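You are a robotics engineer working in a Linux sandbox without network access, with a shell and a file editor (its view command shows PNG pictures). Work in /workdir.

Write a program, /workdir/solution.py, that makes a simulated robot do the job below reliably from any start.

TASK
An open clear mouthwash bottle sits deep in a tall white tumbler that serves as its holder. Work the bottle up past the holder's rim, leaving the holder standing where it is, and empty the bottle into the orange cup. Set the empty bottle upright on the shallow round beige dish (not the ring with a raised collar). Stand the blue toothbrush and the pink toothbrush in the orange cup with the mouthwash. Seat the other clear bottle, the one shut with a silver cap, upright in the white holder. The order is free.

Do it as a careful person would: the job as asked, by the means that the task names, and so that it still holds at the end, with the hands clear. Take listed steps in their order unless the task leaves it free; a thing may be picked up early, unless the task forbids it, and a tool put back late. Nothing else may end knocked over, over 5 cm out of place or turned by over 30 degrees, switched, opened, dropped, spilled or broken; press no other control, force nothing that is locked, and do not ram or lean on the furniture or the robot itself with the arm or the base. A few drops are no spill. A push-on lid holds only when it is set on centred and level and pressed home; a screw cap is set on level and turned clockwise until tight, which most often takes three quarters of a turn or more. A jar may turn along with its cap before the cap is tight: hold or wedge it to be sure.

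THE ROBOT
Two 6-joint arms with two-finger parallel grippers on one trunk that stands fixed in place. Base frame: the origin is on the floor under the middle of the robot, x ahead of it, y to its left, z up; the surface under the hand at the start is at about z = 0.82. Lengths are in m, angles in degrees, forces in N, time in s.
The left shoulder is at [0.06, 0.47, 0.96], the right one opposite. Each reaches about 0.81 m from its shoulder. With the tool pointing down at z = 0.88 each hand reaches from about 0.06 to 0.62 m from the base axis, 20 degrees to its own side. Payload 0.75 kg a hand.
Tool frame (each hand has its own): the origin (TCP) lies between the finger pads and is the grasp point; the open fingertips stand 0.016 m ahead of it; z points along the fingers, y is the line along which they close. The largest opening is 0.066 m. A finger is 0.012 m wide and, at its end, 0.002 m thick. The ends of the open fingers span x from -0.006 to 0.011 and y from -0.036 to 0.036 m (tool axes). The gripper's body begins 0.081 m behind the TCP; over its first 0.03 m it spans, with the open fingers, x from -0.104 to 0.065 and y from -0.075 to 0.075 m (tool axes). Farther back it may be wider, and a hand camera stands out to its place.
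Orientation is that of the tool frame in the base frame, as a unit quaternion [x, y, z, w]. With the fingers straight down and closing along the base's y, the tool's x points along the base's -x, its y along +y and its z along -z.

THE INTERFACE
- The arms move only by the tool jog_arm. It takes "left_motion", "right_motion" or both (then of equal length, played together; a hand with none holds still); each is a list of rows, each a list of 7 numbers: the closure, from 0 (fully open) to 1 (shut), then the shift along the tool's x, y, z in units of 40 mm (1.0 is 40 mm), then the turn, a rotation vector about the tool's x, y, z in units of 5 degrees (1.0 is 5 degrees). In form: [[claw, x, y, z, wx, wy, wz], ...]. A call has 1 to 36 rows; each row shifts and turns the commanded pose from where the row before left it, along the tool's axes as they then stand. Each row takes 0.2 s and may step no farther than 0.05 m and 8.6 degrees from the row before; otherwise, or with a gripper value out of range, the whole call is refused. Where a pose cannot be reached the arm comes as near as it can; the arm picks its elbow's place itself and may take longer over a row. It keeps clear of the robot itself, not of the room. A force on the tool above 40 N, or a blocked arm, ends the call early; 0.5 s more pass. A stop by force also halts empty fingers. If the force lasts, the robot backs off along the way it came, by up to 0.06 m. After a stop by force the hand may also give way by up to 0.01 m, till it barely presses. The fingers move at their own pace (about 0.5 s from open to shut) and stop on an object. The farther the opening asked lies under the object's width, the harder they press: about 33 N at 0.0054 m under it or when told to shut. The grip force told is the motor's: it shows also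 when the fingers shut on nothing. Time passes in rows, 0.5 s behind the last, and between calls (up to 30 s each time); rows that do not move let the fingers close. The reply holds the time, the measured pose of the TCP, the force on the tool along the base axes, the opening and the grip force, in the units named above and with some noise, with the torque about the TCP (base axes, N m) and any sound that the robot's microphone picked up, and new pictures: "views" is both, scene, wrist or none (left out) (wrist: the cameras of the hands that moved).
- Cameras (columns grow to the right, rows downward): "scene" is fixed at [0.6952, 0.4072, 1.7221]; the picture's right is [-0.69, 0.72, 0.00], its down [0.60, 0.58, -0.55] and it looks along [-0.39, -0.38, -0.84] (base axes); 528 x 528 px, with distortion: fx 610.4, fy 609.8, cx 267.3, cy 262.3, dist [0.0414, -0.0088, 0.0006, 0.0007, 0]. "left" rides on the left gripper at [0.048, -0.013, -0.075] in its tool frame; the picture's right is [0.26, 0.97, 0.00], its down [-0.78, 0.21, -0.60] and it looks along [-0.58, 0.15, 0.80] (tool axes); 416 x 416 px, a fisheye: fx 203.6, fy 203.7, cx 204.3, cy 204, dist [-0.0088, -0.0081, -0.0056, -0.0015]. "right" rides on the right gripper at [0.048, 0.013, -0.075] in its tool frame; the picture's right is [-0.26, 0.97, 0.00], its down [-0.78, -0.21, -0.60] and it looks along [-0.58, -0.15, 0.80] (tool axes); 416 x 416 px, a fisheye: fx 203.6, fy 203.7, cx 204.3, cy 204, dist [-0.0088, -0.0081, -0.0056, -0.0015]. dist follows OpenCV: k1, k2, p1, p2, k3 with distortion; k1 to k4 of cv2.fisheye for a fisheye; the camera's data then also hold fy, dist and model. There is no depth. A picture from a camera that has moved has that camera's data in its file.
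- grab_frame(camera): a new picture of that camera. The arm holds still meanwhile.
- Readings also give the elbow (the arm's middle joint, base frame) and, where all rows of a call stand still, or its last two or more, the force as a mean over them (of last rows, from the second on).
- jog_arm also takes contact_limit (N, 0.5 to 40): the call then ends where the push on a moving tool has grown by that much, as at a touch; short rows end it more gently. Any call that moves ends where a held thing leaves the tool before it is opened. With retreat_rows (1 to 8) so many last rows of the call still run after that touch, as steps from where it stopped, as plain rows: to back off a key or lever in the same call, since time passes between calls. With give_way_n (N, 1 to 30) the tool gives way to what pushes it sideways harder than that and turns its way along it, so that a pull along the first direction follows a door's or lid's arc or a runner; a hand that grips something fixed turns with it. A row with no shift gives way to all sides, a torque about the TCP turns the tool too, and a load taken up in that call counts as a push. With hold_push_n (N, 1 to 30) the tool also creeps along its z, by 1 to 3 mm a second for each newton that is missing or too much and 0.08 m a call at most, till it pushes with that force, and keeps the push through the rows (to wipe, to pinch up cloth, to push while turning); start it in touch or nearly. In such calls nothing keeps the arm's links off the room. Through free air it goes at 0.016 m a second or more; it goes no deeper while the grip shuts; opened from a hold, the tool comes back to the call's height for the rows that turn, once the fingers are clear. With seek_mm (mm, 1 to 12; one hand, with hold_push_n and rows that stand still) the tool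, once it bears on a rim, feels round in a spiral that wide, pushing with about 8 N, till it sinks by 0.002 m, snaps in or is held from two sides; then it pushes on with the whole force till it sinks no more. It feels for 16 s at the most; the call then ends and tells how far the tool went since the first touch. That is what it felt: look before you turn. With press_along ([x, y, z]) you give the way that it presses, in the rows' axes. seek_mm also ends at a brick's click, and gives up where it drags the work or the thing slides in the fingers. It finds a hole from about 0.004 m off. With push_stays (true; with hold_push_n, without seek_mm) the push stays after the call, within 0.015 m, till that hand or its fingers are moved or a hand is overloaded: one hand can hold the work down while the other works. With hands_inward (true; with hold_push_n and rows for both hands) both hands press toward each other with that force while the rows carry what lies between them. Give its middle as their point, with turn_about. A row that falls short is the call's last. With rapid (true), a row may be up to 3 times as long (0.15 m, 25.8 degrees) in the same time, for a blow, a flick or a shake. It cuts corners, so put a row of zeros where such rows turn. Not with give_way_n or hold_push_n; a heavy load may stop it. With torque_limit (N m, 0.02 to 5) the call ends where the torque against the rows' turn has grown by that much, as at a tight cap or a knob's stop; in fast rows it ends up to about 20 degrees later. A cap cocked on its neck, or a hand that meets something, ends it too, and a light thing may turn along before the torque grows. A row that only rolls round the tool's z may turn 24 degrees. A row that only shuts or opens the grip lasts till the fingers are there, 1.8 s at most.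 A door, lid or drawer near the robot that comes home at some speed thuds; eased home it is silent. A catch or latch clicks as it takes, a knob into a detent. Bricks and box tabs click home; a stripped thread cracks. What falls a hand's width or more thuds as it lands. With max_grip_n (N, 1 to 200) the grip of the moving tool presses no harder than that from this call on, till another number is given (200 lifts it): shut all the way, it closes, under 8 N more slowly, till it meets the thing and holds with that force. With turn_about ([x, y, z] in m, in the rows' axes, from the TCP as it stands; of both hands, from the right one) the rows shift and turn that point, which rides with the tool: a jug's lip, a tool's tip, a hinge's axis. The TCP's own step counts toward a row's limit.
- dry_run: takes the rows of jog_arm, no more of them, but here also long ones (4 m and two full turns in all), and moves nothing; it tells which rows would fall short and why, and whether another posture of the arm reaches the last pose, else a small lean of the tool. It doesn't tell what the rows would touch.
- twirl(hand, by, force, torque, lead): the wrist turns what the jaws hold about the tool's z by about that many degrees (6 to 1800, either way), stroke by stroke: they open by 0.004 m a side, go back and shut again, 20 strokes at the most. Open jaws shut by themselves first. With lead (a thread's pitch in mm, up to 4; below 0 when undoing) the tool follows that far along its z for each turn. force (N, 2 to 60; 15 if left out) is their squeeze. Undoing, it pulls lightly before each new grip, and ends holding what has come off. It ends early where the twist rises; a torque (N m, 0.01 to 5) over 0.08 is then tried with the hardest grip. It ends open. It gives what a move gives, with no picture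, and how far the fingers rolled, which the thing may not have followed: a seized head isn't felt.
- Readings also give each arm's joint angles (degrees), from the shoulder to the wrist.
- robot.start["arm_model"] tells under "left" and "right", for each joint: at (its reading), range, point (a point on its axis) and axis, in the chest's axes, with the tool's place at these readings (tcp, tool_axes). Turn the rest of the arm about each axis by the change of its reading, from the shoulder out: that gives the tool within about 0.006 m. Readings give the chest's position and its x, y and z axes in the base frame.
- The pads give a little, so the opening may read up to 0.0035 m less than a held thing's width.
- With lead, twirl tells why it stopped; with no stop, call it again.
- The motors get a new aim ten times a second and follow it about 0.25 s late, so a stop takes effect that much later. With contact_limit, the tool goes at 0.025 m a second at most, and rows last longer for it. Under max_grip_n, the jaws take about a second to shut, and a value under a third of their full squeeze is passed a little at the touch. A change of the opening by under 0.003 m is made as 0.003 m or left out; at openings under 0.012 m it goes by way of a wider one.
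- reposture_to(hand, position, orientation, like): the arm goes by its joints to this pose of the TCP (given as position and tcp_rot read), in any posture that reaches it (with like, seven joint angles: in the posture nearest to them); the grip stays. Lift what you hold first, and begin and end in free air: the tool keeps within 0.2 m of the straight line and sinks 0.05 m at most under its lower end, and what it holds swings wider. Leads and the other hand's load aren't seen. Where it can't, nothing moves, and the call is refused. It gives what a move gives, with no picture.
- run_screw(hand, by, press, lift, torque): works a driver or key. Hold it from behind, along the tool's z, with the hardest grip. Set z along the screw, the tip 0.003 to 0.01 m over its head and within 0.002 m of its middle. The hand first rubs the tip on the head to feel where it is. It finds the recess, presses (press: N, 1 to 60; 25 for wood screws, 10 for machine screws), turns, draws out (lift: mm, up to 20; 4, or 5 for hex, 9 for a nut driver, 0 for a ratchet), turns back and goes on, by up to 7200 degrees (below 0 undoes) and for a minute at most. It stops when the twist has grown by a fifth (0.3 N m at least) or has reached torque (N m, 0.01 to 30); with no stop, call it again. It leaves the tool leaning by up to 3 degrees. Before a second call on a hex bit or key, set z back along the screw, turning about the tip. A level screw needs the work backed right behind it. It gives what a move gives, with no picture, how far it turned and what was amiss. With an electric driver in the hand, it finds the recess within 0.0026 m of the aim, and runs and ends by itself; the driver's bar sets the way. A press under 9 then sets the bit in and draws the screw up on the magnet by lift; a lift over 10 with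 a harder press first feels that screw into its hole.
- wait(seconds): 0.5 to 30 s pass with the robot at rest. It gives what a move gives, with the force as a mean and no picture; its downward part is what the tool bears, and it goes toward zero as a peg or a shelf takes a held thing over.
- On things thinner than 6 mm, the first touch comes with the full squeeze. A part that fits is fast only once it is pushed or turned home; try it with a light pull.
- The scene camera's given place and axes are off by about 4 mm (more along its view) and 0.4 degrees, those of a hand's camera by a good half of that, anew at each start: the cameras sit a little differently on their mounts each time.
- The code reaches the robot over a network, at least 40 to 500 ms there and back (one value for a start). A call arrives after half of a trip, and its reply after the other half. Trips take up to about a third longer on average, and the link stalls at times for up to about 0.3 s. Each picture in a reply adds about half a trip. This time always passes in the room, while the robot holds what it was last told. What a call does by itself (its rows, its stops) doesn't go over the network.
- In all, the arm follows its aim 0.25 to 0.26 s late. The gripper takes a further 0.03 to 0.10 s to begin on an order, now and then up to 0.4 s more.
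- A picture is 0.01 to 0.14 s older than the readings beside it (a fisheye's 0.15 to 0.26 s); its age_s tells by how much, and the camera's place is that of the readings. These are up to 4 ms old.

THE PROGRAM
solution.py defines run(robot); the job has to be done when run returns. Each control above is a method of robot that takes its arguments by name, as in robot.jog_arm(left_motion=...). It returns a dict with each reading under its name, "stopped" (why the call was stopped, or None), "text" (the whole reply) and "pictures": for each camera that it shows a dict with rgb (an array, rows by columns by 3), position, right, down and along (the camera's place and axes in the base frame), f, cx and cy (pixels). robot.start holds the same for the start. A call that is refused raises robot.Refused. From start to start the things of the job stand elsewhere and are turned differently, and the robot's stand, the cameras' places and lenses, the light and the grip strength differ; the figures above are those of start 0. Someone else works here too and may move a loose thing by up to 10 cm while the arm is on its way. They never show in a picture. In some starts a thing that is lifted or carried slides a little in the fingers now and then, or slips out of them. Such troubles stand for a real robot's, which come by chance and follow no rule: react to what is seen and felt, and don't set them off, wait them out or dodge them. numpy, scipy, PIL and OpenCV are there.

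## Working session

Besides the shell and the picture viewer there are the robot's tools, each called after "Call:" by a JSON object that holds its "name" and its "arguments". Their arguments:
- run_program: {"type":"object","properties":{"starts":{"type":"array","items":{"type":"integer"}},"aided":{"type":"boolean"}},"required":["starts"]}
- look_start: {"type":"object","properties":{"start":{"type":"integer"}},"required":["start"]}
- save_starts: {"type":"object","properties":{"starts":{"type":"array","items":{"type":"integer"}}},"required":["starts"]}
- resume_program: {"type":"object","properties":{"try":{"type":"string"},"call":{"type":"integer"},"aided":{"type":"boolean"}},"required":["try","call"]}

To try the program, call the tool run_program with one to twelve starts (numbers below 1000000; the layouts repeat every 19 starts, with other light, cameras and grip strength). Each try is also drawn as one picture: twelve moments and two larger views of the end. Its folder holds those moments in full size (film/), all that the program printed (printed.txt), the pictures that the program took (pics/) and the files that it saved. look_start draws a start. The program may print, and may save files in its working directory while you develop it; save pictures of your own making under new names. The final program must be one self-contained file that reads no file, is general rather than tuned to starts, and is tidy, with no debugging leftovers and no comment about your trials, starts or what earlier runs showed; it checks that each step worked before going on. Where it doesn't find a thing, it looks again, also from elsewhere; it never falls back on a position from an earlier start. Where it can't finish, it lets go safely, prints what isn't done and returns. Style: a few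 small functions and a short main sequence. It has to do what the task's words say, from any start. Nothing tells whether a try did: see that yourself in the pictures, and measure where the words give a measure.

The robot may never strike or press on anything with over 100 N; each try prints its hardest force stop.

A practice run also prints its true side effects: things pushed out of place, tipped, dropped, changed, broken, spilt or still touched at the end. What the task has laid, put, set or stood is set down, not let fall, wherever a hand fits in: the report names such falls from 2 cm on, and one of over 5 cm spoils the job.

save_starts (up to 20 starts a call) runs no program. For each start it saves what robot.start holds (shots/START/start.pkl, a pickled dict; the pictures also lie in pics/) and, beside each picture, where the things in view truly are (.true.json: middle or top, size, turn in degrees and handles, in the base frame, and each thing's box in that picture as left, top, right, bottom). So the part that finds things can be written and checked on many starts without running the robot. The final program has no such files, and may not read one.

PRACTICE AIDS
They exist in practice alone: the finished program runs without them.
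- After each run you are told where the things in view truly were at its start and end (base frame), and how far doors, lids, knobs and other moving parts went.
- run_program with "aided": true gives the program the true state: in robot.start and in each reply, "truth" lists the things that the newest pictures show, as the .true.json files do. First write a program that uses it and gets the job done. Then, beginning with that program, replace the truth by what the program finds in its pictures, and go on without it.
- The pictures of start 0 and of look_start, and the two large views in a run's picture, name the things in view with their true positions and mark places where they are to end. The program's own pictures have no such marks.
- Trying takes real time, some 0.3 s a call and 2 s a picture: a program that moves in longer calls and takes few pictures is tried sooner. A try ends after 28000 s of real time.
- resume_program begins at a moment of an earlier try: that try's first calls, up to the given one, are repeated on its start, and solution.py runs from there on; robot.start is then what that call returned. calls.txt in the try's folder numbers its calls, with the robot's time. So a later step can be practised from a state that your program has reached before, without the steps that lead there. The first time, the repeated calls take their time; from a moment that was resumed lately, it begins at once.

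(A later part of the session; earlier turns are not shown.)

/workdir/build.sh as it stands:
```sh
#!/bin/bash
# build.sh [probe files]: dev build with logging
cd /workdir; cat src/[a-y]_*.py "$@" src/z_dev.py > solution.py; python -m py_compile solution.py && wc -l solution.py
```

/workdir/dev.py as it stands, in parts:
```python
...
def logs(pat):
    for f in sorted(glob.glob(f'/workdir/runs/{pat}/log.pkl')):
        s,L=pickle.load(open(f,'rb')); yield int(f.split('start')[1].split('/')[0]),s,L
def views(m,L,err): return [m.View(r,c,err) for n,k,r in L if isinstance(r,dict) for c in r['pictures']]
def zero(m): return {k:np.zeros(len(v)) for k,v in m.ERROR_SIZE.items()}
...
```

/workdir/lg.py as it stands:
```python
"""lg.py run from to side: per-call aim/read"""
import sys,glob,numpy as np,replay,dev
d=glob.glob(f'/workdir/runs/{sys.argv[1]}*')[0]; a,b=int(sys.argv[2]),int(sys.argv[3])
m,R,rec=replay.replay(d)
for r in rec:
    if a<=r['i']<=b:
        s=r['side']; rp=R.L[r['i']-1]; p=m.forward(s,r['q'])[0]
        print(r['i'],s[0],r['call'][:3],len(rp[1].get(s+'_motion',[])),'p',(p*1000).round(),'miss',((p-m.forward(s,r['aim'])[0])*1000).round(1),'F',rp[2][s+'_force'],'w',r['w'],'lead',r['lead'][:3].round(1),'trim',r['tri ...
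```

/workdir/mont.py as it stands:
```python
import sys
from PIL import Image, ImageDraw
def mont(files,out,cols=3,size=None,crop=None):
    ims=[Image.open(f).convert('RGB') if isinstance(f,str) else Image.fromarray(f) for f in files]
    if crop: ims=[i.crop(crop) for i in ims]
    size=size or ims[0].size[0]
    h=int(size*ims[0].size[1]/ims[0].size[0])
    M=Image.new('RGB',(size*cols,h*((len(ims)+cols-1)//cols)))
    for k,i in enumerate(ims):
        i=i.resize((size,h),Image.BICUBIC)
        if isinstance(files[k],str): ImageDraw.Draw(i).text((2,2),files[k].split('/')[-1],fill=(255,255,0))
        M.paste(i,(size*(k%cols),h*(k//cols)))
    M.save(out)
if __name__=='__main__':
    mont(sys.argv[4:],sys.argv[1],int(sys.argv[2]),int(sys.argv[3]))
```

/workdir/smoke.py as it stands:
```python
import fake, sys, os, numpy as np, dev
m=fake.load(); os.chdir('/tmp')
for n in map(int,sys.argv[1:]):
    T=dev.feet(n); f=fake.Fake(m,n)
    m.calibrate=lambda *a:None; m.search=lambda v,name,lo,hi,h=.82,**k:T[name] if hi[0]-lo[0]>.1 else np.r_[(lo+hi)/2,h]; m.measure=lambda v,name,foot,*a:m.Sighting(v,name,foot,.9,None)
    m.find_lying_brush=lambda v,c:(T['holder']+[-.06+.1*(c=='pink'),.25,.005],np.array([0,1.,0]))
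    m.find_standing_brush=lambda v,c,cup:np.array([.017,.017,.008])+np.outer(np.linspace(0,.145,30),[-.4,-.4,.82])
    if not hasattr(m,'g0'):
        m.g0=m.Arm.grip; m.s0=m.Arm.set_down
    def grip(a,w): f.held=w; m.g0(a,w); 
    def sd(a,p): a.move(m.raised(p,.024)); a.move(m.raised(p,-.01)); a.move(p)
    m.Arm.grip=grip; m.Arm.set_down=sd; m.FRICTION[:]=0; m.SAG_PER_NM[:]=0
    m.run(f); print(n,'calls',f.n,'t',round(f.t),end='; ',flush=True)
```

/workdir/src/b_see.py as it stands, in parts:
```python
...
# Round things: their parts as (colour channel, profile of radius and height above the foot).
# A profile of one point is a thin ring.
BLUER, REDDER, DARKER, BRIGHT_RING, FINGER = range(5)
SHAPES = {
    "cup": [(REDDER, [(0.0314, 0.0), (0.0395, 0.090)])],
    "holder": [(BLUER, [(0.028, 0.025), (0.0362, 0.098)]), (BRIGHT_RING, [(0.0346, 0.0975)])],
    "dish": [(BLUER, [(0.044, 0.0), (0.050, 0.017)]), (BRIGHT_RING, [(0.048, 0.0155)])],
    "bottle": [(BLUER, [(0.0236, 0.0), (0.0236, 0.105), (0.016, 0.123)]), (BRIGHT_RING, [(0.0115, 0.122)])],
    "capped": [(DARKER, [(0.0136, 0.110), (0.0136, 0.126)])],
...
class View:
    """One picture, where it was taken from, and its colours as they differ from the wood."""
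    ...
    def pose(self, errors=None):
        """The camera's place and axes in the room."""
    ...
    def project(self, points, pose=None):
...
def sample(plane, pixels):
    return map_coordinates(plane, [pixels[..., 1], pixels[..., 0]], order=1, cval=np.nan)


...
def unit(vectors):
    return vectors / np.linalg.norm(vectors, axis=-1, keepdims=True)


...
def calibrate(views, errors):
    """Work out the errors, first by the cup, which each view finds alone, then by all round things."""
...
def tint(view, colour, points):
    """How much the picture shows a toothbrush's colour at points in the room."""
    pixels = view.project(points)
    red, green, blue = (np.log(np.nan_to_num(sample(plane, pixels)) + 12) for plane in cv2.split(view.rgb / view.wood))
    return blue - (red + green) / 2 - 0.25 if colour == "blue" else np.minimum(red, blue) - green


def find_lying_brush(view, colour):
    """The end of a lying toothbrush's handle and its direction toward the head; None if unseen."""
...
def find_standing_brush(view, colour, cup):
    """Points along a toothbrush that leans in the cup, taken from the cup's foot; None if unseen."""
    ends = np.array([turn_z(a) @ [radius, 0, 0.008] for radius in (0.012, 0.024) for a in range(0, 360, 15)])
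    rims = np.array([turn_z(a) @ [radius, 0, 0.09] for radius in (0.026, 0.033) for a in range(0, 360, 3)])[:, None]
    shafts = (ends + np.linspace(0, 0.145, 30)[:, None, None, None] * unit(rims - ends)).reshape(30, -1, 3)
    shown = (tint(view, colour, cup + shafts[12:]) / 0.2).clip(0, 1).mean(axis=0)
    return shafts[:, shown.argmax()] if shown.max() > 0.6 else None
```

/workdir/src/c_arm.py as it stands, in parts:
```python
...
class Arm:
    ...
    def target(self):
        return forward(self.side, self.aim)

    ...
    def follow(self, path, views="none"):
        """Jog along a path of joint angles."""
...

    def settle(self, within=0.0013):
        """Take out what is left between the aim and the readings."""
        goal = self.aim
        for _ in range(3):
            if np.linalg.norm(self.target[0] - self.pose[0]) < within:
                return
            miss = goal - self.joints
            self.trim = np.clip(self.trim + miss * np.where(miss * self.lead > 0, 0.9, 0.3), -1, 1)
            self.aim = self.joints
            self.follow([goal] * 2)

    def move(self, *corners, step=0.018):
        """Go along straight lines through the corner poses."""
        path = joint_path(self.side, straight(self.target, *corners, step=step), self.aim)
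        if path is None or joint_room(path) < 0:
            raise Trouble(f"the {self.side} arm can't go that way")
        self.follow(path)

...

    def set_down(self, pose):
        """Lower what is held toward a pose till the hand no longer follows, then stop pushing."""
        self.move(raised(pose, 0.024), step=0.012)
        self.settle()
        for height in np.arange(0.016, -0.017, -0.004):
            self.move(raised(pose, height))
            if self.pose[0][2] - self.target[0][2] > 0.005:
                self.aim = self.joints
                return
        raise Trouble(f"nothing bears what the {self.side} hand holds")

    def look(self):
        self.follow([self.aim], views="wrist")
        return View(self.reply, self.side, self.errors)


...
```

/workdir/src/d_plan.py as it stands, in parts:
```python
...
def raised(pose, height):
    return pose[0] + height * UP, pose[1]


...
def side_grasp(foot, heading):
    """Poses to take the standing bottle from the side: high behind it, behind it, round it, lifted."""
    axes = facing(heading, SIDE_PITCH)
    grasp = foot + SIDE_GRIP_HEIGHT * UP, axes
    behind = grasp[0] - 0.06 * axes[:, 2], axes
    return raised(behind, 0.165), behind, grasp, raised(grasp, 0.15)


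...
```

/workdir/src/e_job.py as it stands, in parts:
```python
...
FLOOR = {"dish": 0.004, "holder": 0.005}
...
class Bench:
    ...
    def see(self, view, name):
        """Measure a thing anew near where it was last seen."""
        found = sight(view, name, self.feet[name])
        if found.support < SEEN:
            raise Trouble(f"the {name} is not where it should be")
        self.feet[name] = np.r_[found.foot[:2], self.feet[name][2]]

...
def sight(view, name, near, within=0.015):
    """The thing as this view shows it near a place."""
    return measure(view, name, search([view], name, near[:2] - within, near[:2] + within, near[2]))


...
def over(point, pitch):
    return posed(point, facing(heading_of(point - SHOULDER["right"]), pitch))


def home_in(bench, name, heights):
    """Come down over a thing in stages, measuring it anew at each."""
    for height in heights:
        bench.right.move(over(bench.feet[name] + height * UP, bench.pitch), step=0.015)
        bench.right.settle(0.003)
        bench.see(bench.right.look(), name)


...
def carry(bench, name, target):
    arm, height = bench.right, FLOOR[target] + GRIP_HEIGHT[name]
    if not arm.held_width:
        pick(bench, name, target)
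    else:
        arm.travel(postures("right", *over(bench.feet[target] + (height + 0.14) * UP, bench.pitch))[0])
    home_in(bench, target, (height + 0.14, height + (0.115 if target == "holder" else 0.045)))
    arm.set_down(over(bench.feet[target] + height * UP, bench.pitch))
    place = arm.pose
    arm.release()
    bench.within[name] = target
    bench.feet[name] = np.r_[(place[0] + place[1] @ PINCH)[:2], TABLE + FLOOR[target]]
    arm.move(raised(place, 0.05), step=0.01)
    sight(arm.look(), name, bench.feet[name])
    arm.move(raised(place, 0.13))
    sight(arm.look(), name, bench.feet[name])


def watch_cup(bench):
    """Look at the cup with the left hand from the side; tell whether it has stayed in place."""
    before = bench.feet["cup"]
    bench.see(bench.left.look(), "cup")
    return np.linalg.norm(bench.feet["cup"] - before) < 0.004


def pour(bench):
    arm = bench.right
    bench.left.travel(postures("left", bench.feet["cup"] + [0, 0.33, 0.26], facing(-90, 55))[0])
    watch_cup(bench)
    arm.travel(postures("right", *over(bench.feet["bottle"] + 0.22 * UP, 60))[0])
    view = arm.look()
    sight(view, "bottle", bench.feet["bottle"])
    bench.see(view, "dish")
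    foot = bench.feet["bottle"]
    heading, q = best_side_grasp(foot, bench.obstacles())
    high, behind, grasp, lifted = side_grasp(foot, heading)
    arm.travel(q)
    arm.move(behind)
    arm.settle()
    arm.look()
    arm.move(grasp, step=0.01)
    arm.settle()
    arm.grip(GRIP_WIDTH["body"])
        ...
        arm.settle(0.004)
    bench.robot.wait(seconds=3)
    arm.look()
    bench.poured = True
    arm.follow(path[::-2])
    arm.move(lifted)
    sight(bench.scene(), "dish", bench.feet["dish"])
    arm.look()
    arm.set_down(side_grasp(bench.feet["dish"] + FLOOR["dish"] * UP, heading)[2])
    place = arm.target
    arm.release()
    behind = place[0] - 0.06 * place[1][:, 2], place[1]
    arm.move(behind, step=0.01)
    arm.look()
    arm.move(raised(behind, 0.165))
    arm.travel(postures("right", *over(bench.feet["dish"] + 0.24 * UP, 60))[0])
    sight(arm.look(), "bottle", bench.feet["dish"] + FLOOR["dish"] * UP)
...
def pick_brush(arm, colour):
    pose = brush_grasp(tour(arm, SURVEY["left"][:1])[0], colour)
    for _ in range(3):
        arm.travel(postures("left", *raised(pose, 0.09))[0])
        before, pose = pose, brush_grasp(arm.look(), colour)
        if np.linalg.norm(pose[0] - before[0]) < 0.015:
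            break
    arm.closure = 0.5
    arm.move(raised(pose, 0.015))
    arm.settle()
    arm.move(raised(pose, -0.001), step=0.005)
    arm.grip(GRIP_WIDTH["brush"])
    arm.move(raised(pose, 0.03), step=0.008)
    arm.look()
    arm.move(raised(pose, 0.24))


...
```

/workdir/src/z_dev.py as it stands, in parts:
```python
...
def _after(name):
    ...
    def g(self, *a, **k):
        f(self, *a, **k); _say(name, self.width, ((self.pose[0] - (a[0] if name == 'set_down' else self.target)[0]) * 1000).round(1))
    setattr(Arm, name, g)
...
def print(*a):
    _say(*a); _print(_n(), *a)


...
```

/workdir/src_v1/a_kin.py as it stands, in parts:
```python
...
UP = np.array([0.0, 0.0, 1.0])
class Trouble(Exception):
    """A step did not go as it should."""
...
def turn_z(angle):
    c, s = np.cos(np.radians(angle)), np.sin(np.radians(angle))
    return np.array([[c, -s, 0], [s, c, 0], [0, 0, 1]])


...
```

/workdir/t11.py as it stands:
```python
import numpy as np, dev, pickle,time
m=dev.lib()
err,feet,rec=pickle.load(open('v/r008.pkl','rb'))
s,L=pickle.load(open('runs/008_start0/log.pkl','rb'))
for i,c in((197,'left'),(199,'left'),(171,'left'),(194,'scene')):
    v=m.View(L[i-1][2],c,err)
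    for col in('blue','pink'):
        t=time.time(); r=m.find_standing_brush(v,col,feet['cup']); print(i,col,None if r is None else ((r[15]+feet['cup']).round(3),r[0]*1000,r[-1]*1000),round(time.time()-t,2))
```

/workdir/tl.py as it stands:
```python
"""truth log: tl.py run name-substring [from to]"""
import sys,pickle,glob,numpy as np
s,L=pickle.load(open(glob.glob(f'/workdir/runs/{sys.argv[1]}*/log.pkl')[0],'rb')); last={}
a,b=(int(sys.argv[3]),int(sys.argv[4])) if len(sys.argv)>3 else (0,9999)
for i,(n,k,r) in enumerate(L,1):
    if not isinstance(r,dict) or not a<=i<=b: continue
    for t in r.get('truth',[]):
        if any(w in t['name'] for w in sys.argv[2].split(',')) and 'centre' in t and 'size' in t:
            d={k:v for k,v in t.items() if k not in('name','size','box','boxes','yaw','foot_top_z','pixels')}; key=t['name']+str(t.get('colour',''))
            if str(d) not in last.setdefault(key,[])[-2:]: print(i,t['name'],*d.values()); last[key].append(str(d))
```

```bash
cd /workdir && sed -i "s/,'lead',r\['lead'\]\[:3\].round(1),'trim',r\['trim'\]\[:3\].round(2)/,r['lead'][1:3].round(1)/" lg.py && python lg.py 009 45 54; python lg.py 009 77 86;  python lg.py 009 119 130; python tl.py 009 mouthwash 45 56 ; python tl.py 009 toner 77 90
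```

```text
45 r jog 2 p [420. -77. 990.] miss [ 0.7 -1.4  0.7] F [7.5, 8.8, 3.9] w 0.0221 [-0.1  1. ] 
46 r jog 2 p [420. -75. 986.] miss [ 0.7  0.7 -3.5] F [-13.7, -15.2, -5.8] w 0.0221 [ 1.  -0.1] 
47 r jog 2 p [419. -75. 989.] miss [ 0.5  0.5 -0.6] F [1.7, 2.0, -9.4] w 0.0221 [-1. -1.] 
48 r jog 1 p [419. -75. 981.] miss [ 0.   0.3 -0.4] F [4.6, 6.4, 4.2] w 0.0221 [0.5 1. ] 
49 r jog 1 p [419. -76. 977.] miss [ 0.4 -0.2 -1.1] F [2.8, 1.7, 4.5] w 0.0221 [1. 1.] 
50 r jog 1 p [420. -75. 974.] miss [0.9 0.3 0.3] F [1.2, 1.0, 4.7] w 0.0221 [1. 1.] 
51 r jog 1 p [419. -75. 970.] miss [ 0.4 -0.1 -0.2] F [2.0, 2.1, 5.2] w 0.0221 [1. 1.] 
52 r jog 1 p [420. -74. 969.] miss [1.2 1.  3.7] F [2.2, 1.6, 9.3] w 0.0221 [1. 1.] 
53 r jog 1 p [421. -73. 969.] miss [2.5 2.2 7.5] F [9.3, 10.4, 15.4] w 0.0221 [1. 1.] 
54 r jog 2 p [421. -73. 966.] miss [-0.3 -0.4 -3.5] F [-5.0, -6.2, -0.2] w 0.0655 [1. 1.] 
77 r jog 8 p [318. -20. 979.] miss [-0.3 -0.8  1.2] F [0.2, 1.7, 5.2] w 0.0264 [1. 1.] 
78 r jog 2 p [319. -19. 976.] miss [ 0.  -0.1 -1.2] F [-10.5, -15.9, -6.4] w 0.0264 [ 1. -1.] 
79 r jog 1 p [319. -19. 969.] miss [ 0.9  0.2 -0.6] F [0.8, 1.3, 5.3] w 0.0264 [1. 1.] 
80 r jog 1 p [319. -19. 965.] miss [ 0.7  0.2 -0.3] F [1.5, 1.6, 5.6] w 0.0264 [1. 1.] 
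81 r jog 1 p [320. -18. 961.] miss [ 1.2  1.  -1. ] F [1.5, 1.9, 4.9] w 0.0264 [1. 1.] 
82 r jog 1 p [319. -19. 957.] miss [ 0.7  0.2 -0.9] F [1.1, 2.0, 5.0] w 0.0264 [1. 1.] 
83 r jog 1 p [320. -19. 953.] miss [ 1.1  0.2 -0.2] F [2.5, 3.7, 7.8] w 0.0264 [1. 1.] 
84 r jog 1 p [320. -17. 953.] miss [1.8 1.7 3.5] F [6.5, 11.0, 13.5] w 0.0264 [1. 1.] 
85 r jog 1 p [321. -16. 953.] miss [2.3 3.  7.5] F [7.2, 10.4, 16.6] w 0.0264 [1. 1.] 
86 r jog 2 p [321. -17. 948.] miss [-0.4 -1.5 -5.3] F [-8.3, -11.5, -1.0] w 0.066 [1. 1.] 
119 r jog 11 p [420. -78. 926.] miss [ 1.6 -2.  -0.1] F [2.2, 1.6, 7.0] w 0.0437 [1. 1.] 
120 r jog 2 p [417. -76. 924.] miss [-1.  -0.1 -1.6] F [-3.1, -7.1, 1.9] w 0.0437 [ 0.7 -0.1] 
121 r jog 2 p [418. -74. 924.] miss [-0.3  1.1 -1.8] F [-1.8, -0.5, -6.4] w 0.0437 [-0.6 -1. ] 
122 r jog 2 p [419. -77. 927.] miss [ 0.5 -1.   1.2] F [8.6, 9.9, -9.2] w 0.0437 [-1.  1.] 
123 r jog 1 p [419. -77. 919.] miss [ 0.8 -1.1  1.3] F [-0.5, -0.1, 5.8] w 0.0437 [1.  0.8] 
124 r jog 1 p [419. -77. 914.] miss [ 0.7 -1.4  0.3] F [-3.3, -3.3, 6.7] w 0.0437 [1.  0.6] 
125 r jog 1 p [418. -77. 911.] miss [ 0.1 -1.6  0.6] F [-5.1, -7.2, 6.4] w 0.0437 [1.  0.2] 
126 r jog 1 p [418. -77. 907.] miss [ 0.4 -1.2  1.1] F [-6.1, -7.5, 7.0] w 0.0437 [ 1.  -0.3] 
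127 r jog 1 p [419. -76. 905.] miss [ 1.4 -0.   2.9] F [-7.3, -6.5, 7.4] w 0.0437 [ 1.  -0.8] 
128 r jog 1 p [420. -75. 901.] miss [1.7 0.4 3.2] F [-7.2, -8.2, 7.5] w 0.0437 [ 1. -1.] 
129 r jog 1 p [420. -74. 901.] miss [2.3 1.2 7. ] F [-8.0, -6.8, 10.0] w 0.0437 [ 1. -1.] 
130 r jog 2 p [423. -75. 902.] miss [ 2.3 -0.5  1. ] F [-5.3, -6.9, 5.2] w 0.0655 [ 1. -1.] 
45 mouthwash bottle [0.421, -0.077, 0.914] 0
46 mouthwash bottle [0.421, -0.075, 0.91] 0
47 mouthwash bottle [0.421, -0.075, 0.913] 0
48 mouthwash bottle [0.421, -0.075, 0.905] 0
49 mouthwash bottle [0.421, -0.076, 0.9] 0
50 mouthwash bottle [0.421, -0.075, 0.898] 0
51 mouthwash bottle [0.421, -0.075, 0.893] 0
52 mouthwash bottle [0.422, -0.075, 0.893] 0
53 mouthwash bottle [0.422, -0.074, 0.893] 1
54 mouthwash bottle [0.421, -0.075, 0.893] 0
77 face toner bottle [0.32, -0.019, 0.912] 1
78 face toner bottle [0.32, -0.018, 0.91] 1
79 face toner bottle [0.321, -0.018, 0.902] 0
80 face toner bottle [0.321, -0.018, 0.898] 0
81 face toner bottle [0.321, -0.018, 0.894] 0
82 face toner bottle [0.321, -0.018, 0.89] 0
83 face toner bottle [0.321, -0.019, 0.887] 0
84 face toner bottle [0.321, -0.018, 0.887] 1
85 face toner bottle [0.322, -0.017, 0.887] 2
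86 face toner bottle [0.32, -0.018, 0.886] 0
```

```bash
cd /workdir && cat > cal.py <<'E'
"""errors of a run, cached"""
import glob,os,pickle,dev,numpy as np
def errors(m,d):
    f=d+'/err.pkl'
    if not os.path.exists(f):
        s,L=pickle.load(open(d+'/log.pkl','rb')); e=dev.zero(m); m.calibrate(dev.views(m,L[:25],e),e); pickle.dump(e,open(f,'wb'))
    return pickle.load(open(f,'rb'))
def load(m,pat):
    for d in sorted(glob.glob(f'/workdir/runs/{pat}')):
        if os.path.exists(d+'/log.pkl'): yield d,pickle.load(open(d+'/log.pkl','rb'))[1],errors(m,d)
def true(L,i,name):
    for n,k,r in L[:i][::-1]:
        for t in (r.get('truth',[]) if isinstance(r,dict) else []):
            if t['name']==name and 'centre' in t and 'size' in t: return t
E
cat > t12.py <<'E'
import numpy as np, dev, cal, cv2
from mont import mont
m=dev.lib(); ims=[]
for pat,ii in(('008*',(70,72)),('009*',(56,58,94,135))):
  for d,L,e in cal.load(m,pat):
    for i in ii:
        v=m.View(L[i-1][2],'right',e); foot=np.r_[cal.true(L,i,'mouthwash bottle')['centre'][:2],.824]
        c=v.project(foot+[0,0,.08]); x,y=(c-55).round().astype(int).clip(0); z=3
        im=cv2.resize(v.picture['rgb'],None,fx=z,fy=z,interpolation=cv2.INTER_CUBIC); raw=im[y*z:(y+110)*z,x*z:(x+110)*z].copy()
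        for r,h,col in((.0115,.138,(255,0,0)),(.016,.123,(0,200,0)),(.0236,.105,(0,0,255)),(.0236,0,(255,0,255))):
            for a in range(0,360,20):
                u=v.project(foot+m.turn_z(a)@[r,0,h]); cv2.circle(im,tuple(np.round((u+.5)*z-.5).astype(int)),1,col,-1)
        ims+=[raw,im[y*z:(y+110)*z,x*z:(x+110)*z]]
mont(ims,'v/a.png',4,330)
E
python t12.py
```

```text
(no output)
```

View /workdir/v/a.png

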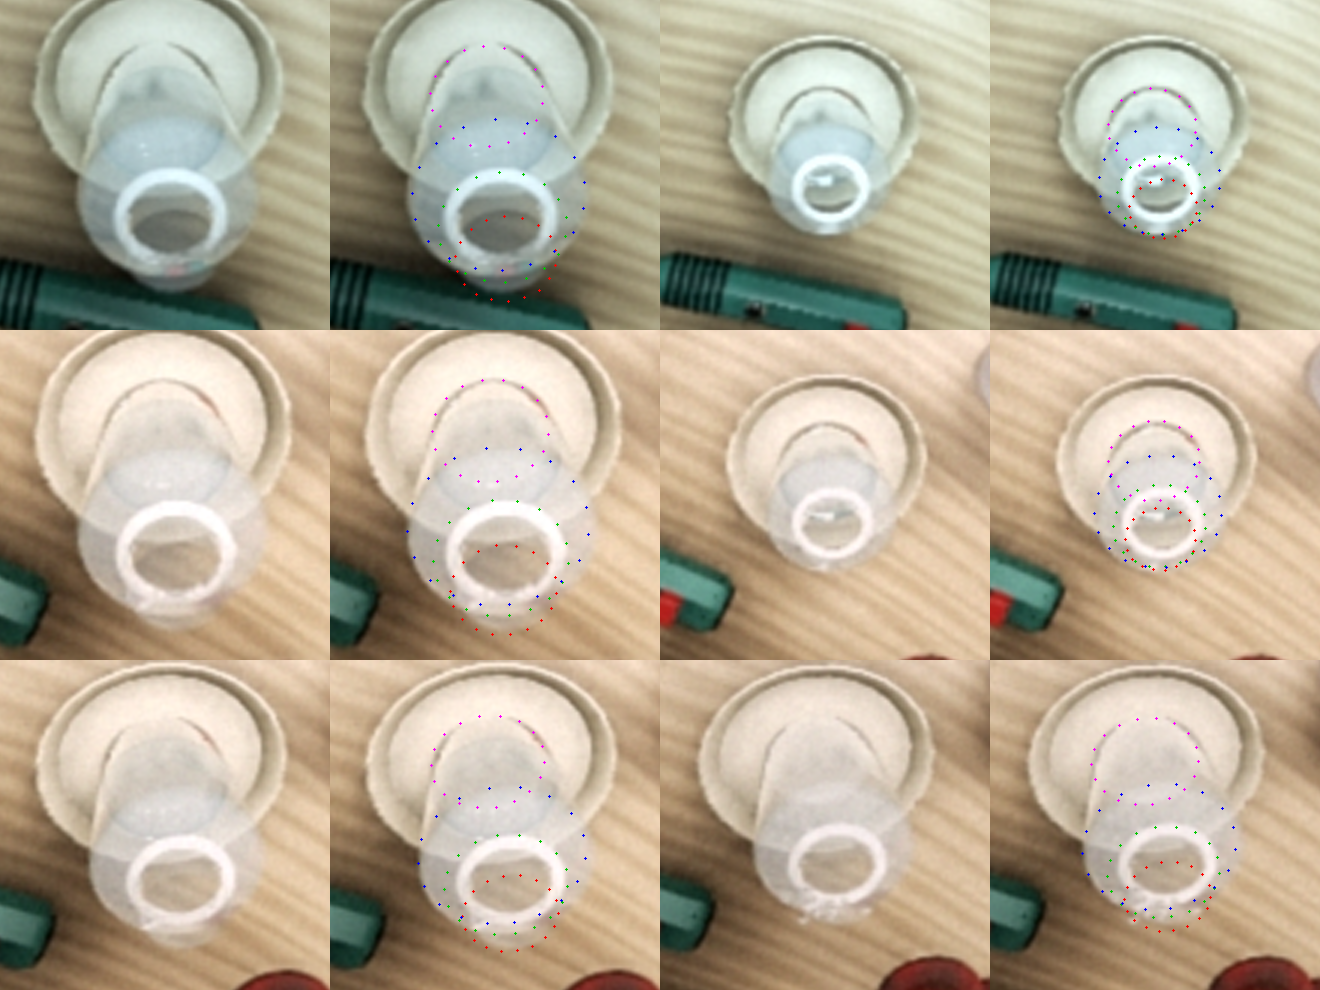

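```bash
cd /workdir && cat > t13.py <<'E'
import numpy as np, dev, cal, cv2
m=dev.lib(); V=[]
for pat,ii in(('008*',(70,72)),('009*',(56,58,94,135))):
  for d,L,e in cal.load(m,pat):
    for i in ii: V.append((m.View(L[i-1][2],'right',e),np.r_[cal.true(L,i,'mouthwash bottle')['centre'][:2],.824]))
B,R=m.BLUER,m.BRIGHT_RING
for sh in ([(B,[(-.0103,.121)]),(B,[(.014,.121)])],[(R,[(.012,.121)])],[(B,[(-.0103,.121)]),(R,[(.012,.121)])],[(B,[(-.0103,.121)]),(B,[(.014,.121)]),(B,[(.0232,.07),(.0232,.103)])]):
    m.SHAPES['bottle']=sh; rng=np.random.default_rng(0); print(sh)
    for v,foot in V:
        f=m.sight(v,'bottle',foot+[.004,-.003,0]); out=[]
        for k in range(25):
            a=rng.uniform(0,6.28); r=rng.uniform(.028,.1); out.append(m.sight(v,'bottle',foot+[r*np.cos(a),r*np.sin(a),0]).support)
        print('  ',((f.foot-foot)*1000).round(1),round(f.support,2),round(max(out),2),end='')
    print()
E
python t13.py
```

```text
[(0, [(-0.0103, 0.121)]), (0, [(0.014, 0.121)])]
   [-2.2 -1.1  0.6] 0.94 0.42   [-1.2 -0.6 -1. ] 0.6 0.25   [-1.9  0.1  1.8] 0.99 0.25   [-1.   0.5  0.8] 0.99 0.26   [-1.7  0.4  1.5] 0.92 0.28   [-2.5 -0.2  0.9] 0.96 0.31
[(3, [(0.012, 0.121)])]
   [-1.3 -0.7 -0.9] 0.92 1.0   [-2. -1.  0.] 1.0 0.5   [-1.2  0.6  0.4] 0.78 0.56   [-1.3  0.3  1.5] 1.0 0.44   [-1.8  0.3  1.4] 0.89 0.61   [-2.5 -0.1  0.6] 1.0 0.5
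[(0, [(-0.0103, 0.121)]), (3, [(0.012, 0.121)])]
   [-1.4 -0.8 -0.8] 0.99 0.33   [-1.4 -0.8 -1.8] 0.82 0.44   [-1.8  0.2  1.3] 0.92 0.43   [-1.   0.5  0.6] 1.0 0.38   [-1.5  0.5  0.9] 0.94 0.47   [-2.1  0.1 -0.1] 1.0 0.44
[(0, [(-0.0103, 0.121)]), (0, [(0.014, 0.121)]), (0, [(0.0232, 0.07), (0.0232, 0.103)])]
   [-2.4 -1.3  1.2] 0.71 0.32   [-1.6 -0.7  0.1] 0.47 0.19   [-2.1 -0.1  2.3] 0.7 0.22   [-1.2  0.5  1.3] 0.76 0.22   [-1.9  0.1  2.2] 0.64 0.23   [-2.7 -0.5  1.7] 0.72 0.24
```

```bash
cd /workdir && python - <<'E'
p='src/b_see.py'; s=open(p).read()
s=s.replace('''    "bottle": [(BLUER, [(0.0236, 0.0), (0.0236, 0.105), (0.016, 0.123)]), (BRIGHT_RING, [(0.0115, 0.122)])],''','''    "bottle": [(BLUER, [(-0.0103, 0.122)]), (BRIGHT_RING, [(0.012, 0.122)])],''')
s=s.replace("# A profile of one point is a thin ring.","# A profile of one point is a ring; with a negative radius it is the edge of a hole.")
s=s.replace('''    return blue - (red + green) / 2 - 0.25 if colour == "blue" else np.minimum(red, blue) - green
''','''    if colour == "blue":
        return blue - (red + green) / 2 - 0.25
    return np.minimum(np.minimum(red, blue) - green, red - blue + 0.45)
''')
i=s.index('    ends = np.array([turn_z(a) @ [radius'); 
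s=s[:i]+'''    ends, rims = np.array([(turn_z(lean + skew) @ [-0.024, 0, 0.008], turn_z(lean) @ [0.033, 0, 0.092])
                           for lean in range(0, 360, 2) for skew in range(-80, 81, 8)]).swapaxes(0, 1)
    shafts = ends + np.linspace(0, 0.145, 30)[:, None, None] * unit(rims - ends)
    shown = (tint(view, colour, cup + shafts[14:]) / 0.2).clip(0, 1).mean(axis=0)
    return shafts[:, shown.argmax()] if shown.max() > 0.6 else None
'''
open(p,'w').write(s)

p='src/c_arm.py'; s=open(p).read()
s=s.replace("def settle(self, within=0.0013):","def settle(self, within=0.0025):")
i=s.index('    def set_down'); j=s.index('    def look')
s=s[:i]+'''    def touch_down(self, pose, above, step=0.003):
        """Sink from above a pose in small steps till the hand no longer follows, then stop pushing."""
        self.move(raised(pose, above + 0.015), step=0.012)
        self.settle()
        self.move(raised(pose, above), step=0.006)
        for height in np.arange(above, -0.012, -step) - step:
            before = self.pose[0][2]
            self.move(raised(pose, height))
            if before - self.pose[0][2] < 0.3 * step and self.pose[0][2] - self.target[0][2] > step:
                self.follow([self.joints])
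                return
        raise Trouble(f"the {self.side} hand found nothing to rest on")

'''+s[j:]
open(p,'w').write(s)

p='src/e_job.py'; s=open(p).read()
s=s.replace("arm.set_down(over(bench.feet[target] + height * UP, bench.pitch))","arm.touch_down(over(bench.feet[target] + height * UP, bench.pitch), 0.015)")
s=s.replace('''arm.set_down(side_grasp(bench.feet["dish"] + FLOOR["dish"] * UP, heading)[2])''','''arm.touch_down(side_grasp(bench.feet["dish"] + FLOOR["dish"] * UP, heading)[2], 0.015)''')
s=s.replace("bench.right.settle(0.003)","bench.right.settle(0.004)")
s=s.replace('''    arm.closure = 0.5
    arm.move(raised(pose, 0.015))
    arm.settle()
    arm.move(raised(pose, -0.001), step=0.005)
''','''    arm.closure = 0.5
    arm.touch_down(pose, 0.008, step=0.002)
    arm.move(raised(arm.target, 0.0012))
''')
s=s.replace('''    before = bench.feet["cup"]
    bench.see(bench.left.look(), "cup")
    return np.linalg.norm(bench.feet["cup"] - before) < 0.004
''','''    before = bench.feet["cup"]
    bench.see(bench.left.look(), "cup")
    stayed = np.linalg.norm(bench.feet["cup"] - before) < 0.008
    if stayed:
        bench.feet["cup"] = before
    return stayed
''')
s=s.replace('''    sight(view, "bottle", bench.feet["bottle"])
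    bench.see(view, "dish")
''','''    sight(view, "bottle", bench.feet["bottle"])
    sight(view, "cup", bench.feet["cup"])
    bench.see(view, "dish")
''')
open(p,'w').write(s)
p='src/z_dev.py'; s=open(p).read()
s=s.replace("set_down","touch_down"); open(p,'w').write(s)
p='smoke.py'; s=open(p).read()
s=s.replace("set_down","touch_down").replace("def sd(a,p)","def sd(a,p,*r,**k)"); open(p,'w').write(s)
E
python t11.py; cat > t14.py <<'E'
import numpy as np, dev, pickle
m=dev.lib(); C=pickle.load(open('v/calib.pkl','rb')); print(type(C),list(C)[:9])
for pat in('006*','007*'):
  for n,s,L in dev.logs(pat):
    e=C[n]; e=e[0] if isinstance(e,tuple) else e
    V=[v for v in dev.views(m,L,e) if v.camera=='left']; v=V[0]; r=m.find_lying_brush(v,'pink')
    px=v.project(r[0]+np.outer(np.linspace(.01,.09,20),r[1])); R,G,B=(np.log(m.sample(p,px)+12) for p in np.moveaxis(v.rgb/v.wood,-1,0))
    print(n,[m.find_lying_brush(v,'pink') is not None for v in V],np.median(R-G).round(2),np.median(B-G).round(2),np.median(R-B).round(2))
E
python t14.py
```

```text
197 blue (array([0.36, 0.04, 0.89]), array([12.  , 20.78,  8.  ]), array([-39.2 , -41.83, 128.34])) 0.09
197 pink None 0.09
199 blue None 0.09
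199 pink None 0.09
171 blue None 0.09
171 pink None 0.09
194 blue (array([0.35, 0.04, 0.89]), array([-6.62, 23.07,  8.  ]), array([-33.38, -44.4 , 133.52])) 0.09
194 pink None 0.09
<class 'dict'> [1, 107, 128, 149, 23, 44, 65, 86]
1 [True, False, False, True, True, True] 0.3 0.32 -0.02
107 [True, False, False, True, True, True] 0.32 0.31 0.01
128 [True, False, False, True, True, True] 0.31 0.31 0.0
149 [True, False, False, True, True, True] 0.31 0.3 0.01
23 [True, False, False, True, True, True] 0.26 0.3 -0.03
44 [True, False, True, True, True, True] 0.27 0.28 -0.02
65 [True, False, False, True, True, True] 0.24 0.25 -0.02
86 [True, True, True, True, False, True] 0.29 0.32 -0.03
```

```bash
cd /workdir && sed -i 's/red - blue + 0.45/red - blue + 0.33/' src/b_see.py && ./build.sh && python smoke.py 2 7
```

```text
1039 solution.py
2 calls 152 t 162; 7 calls 152 t 159; 
```

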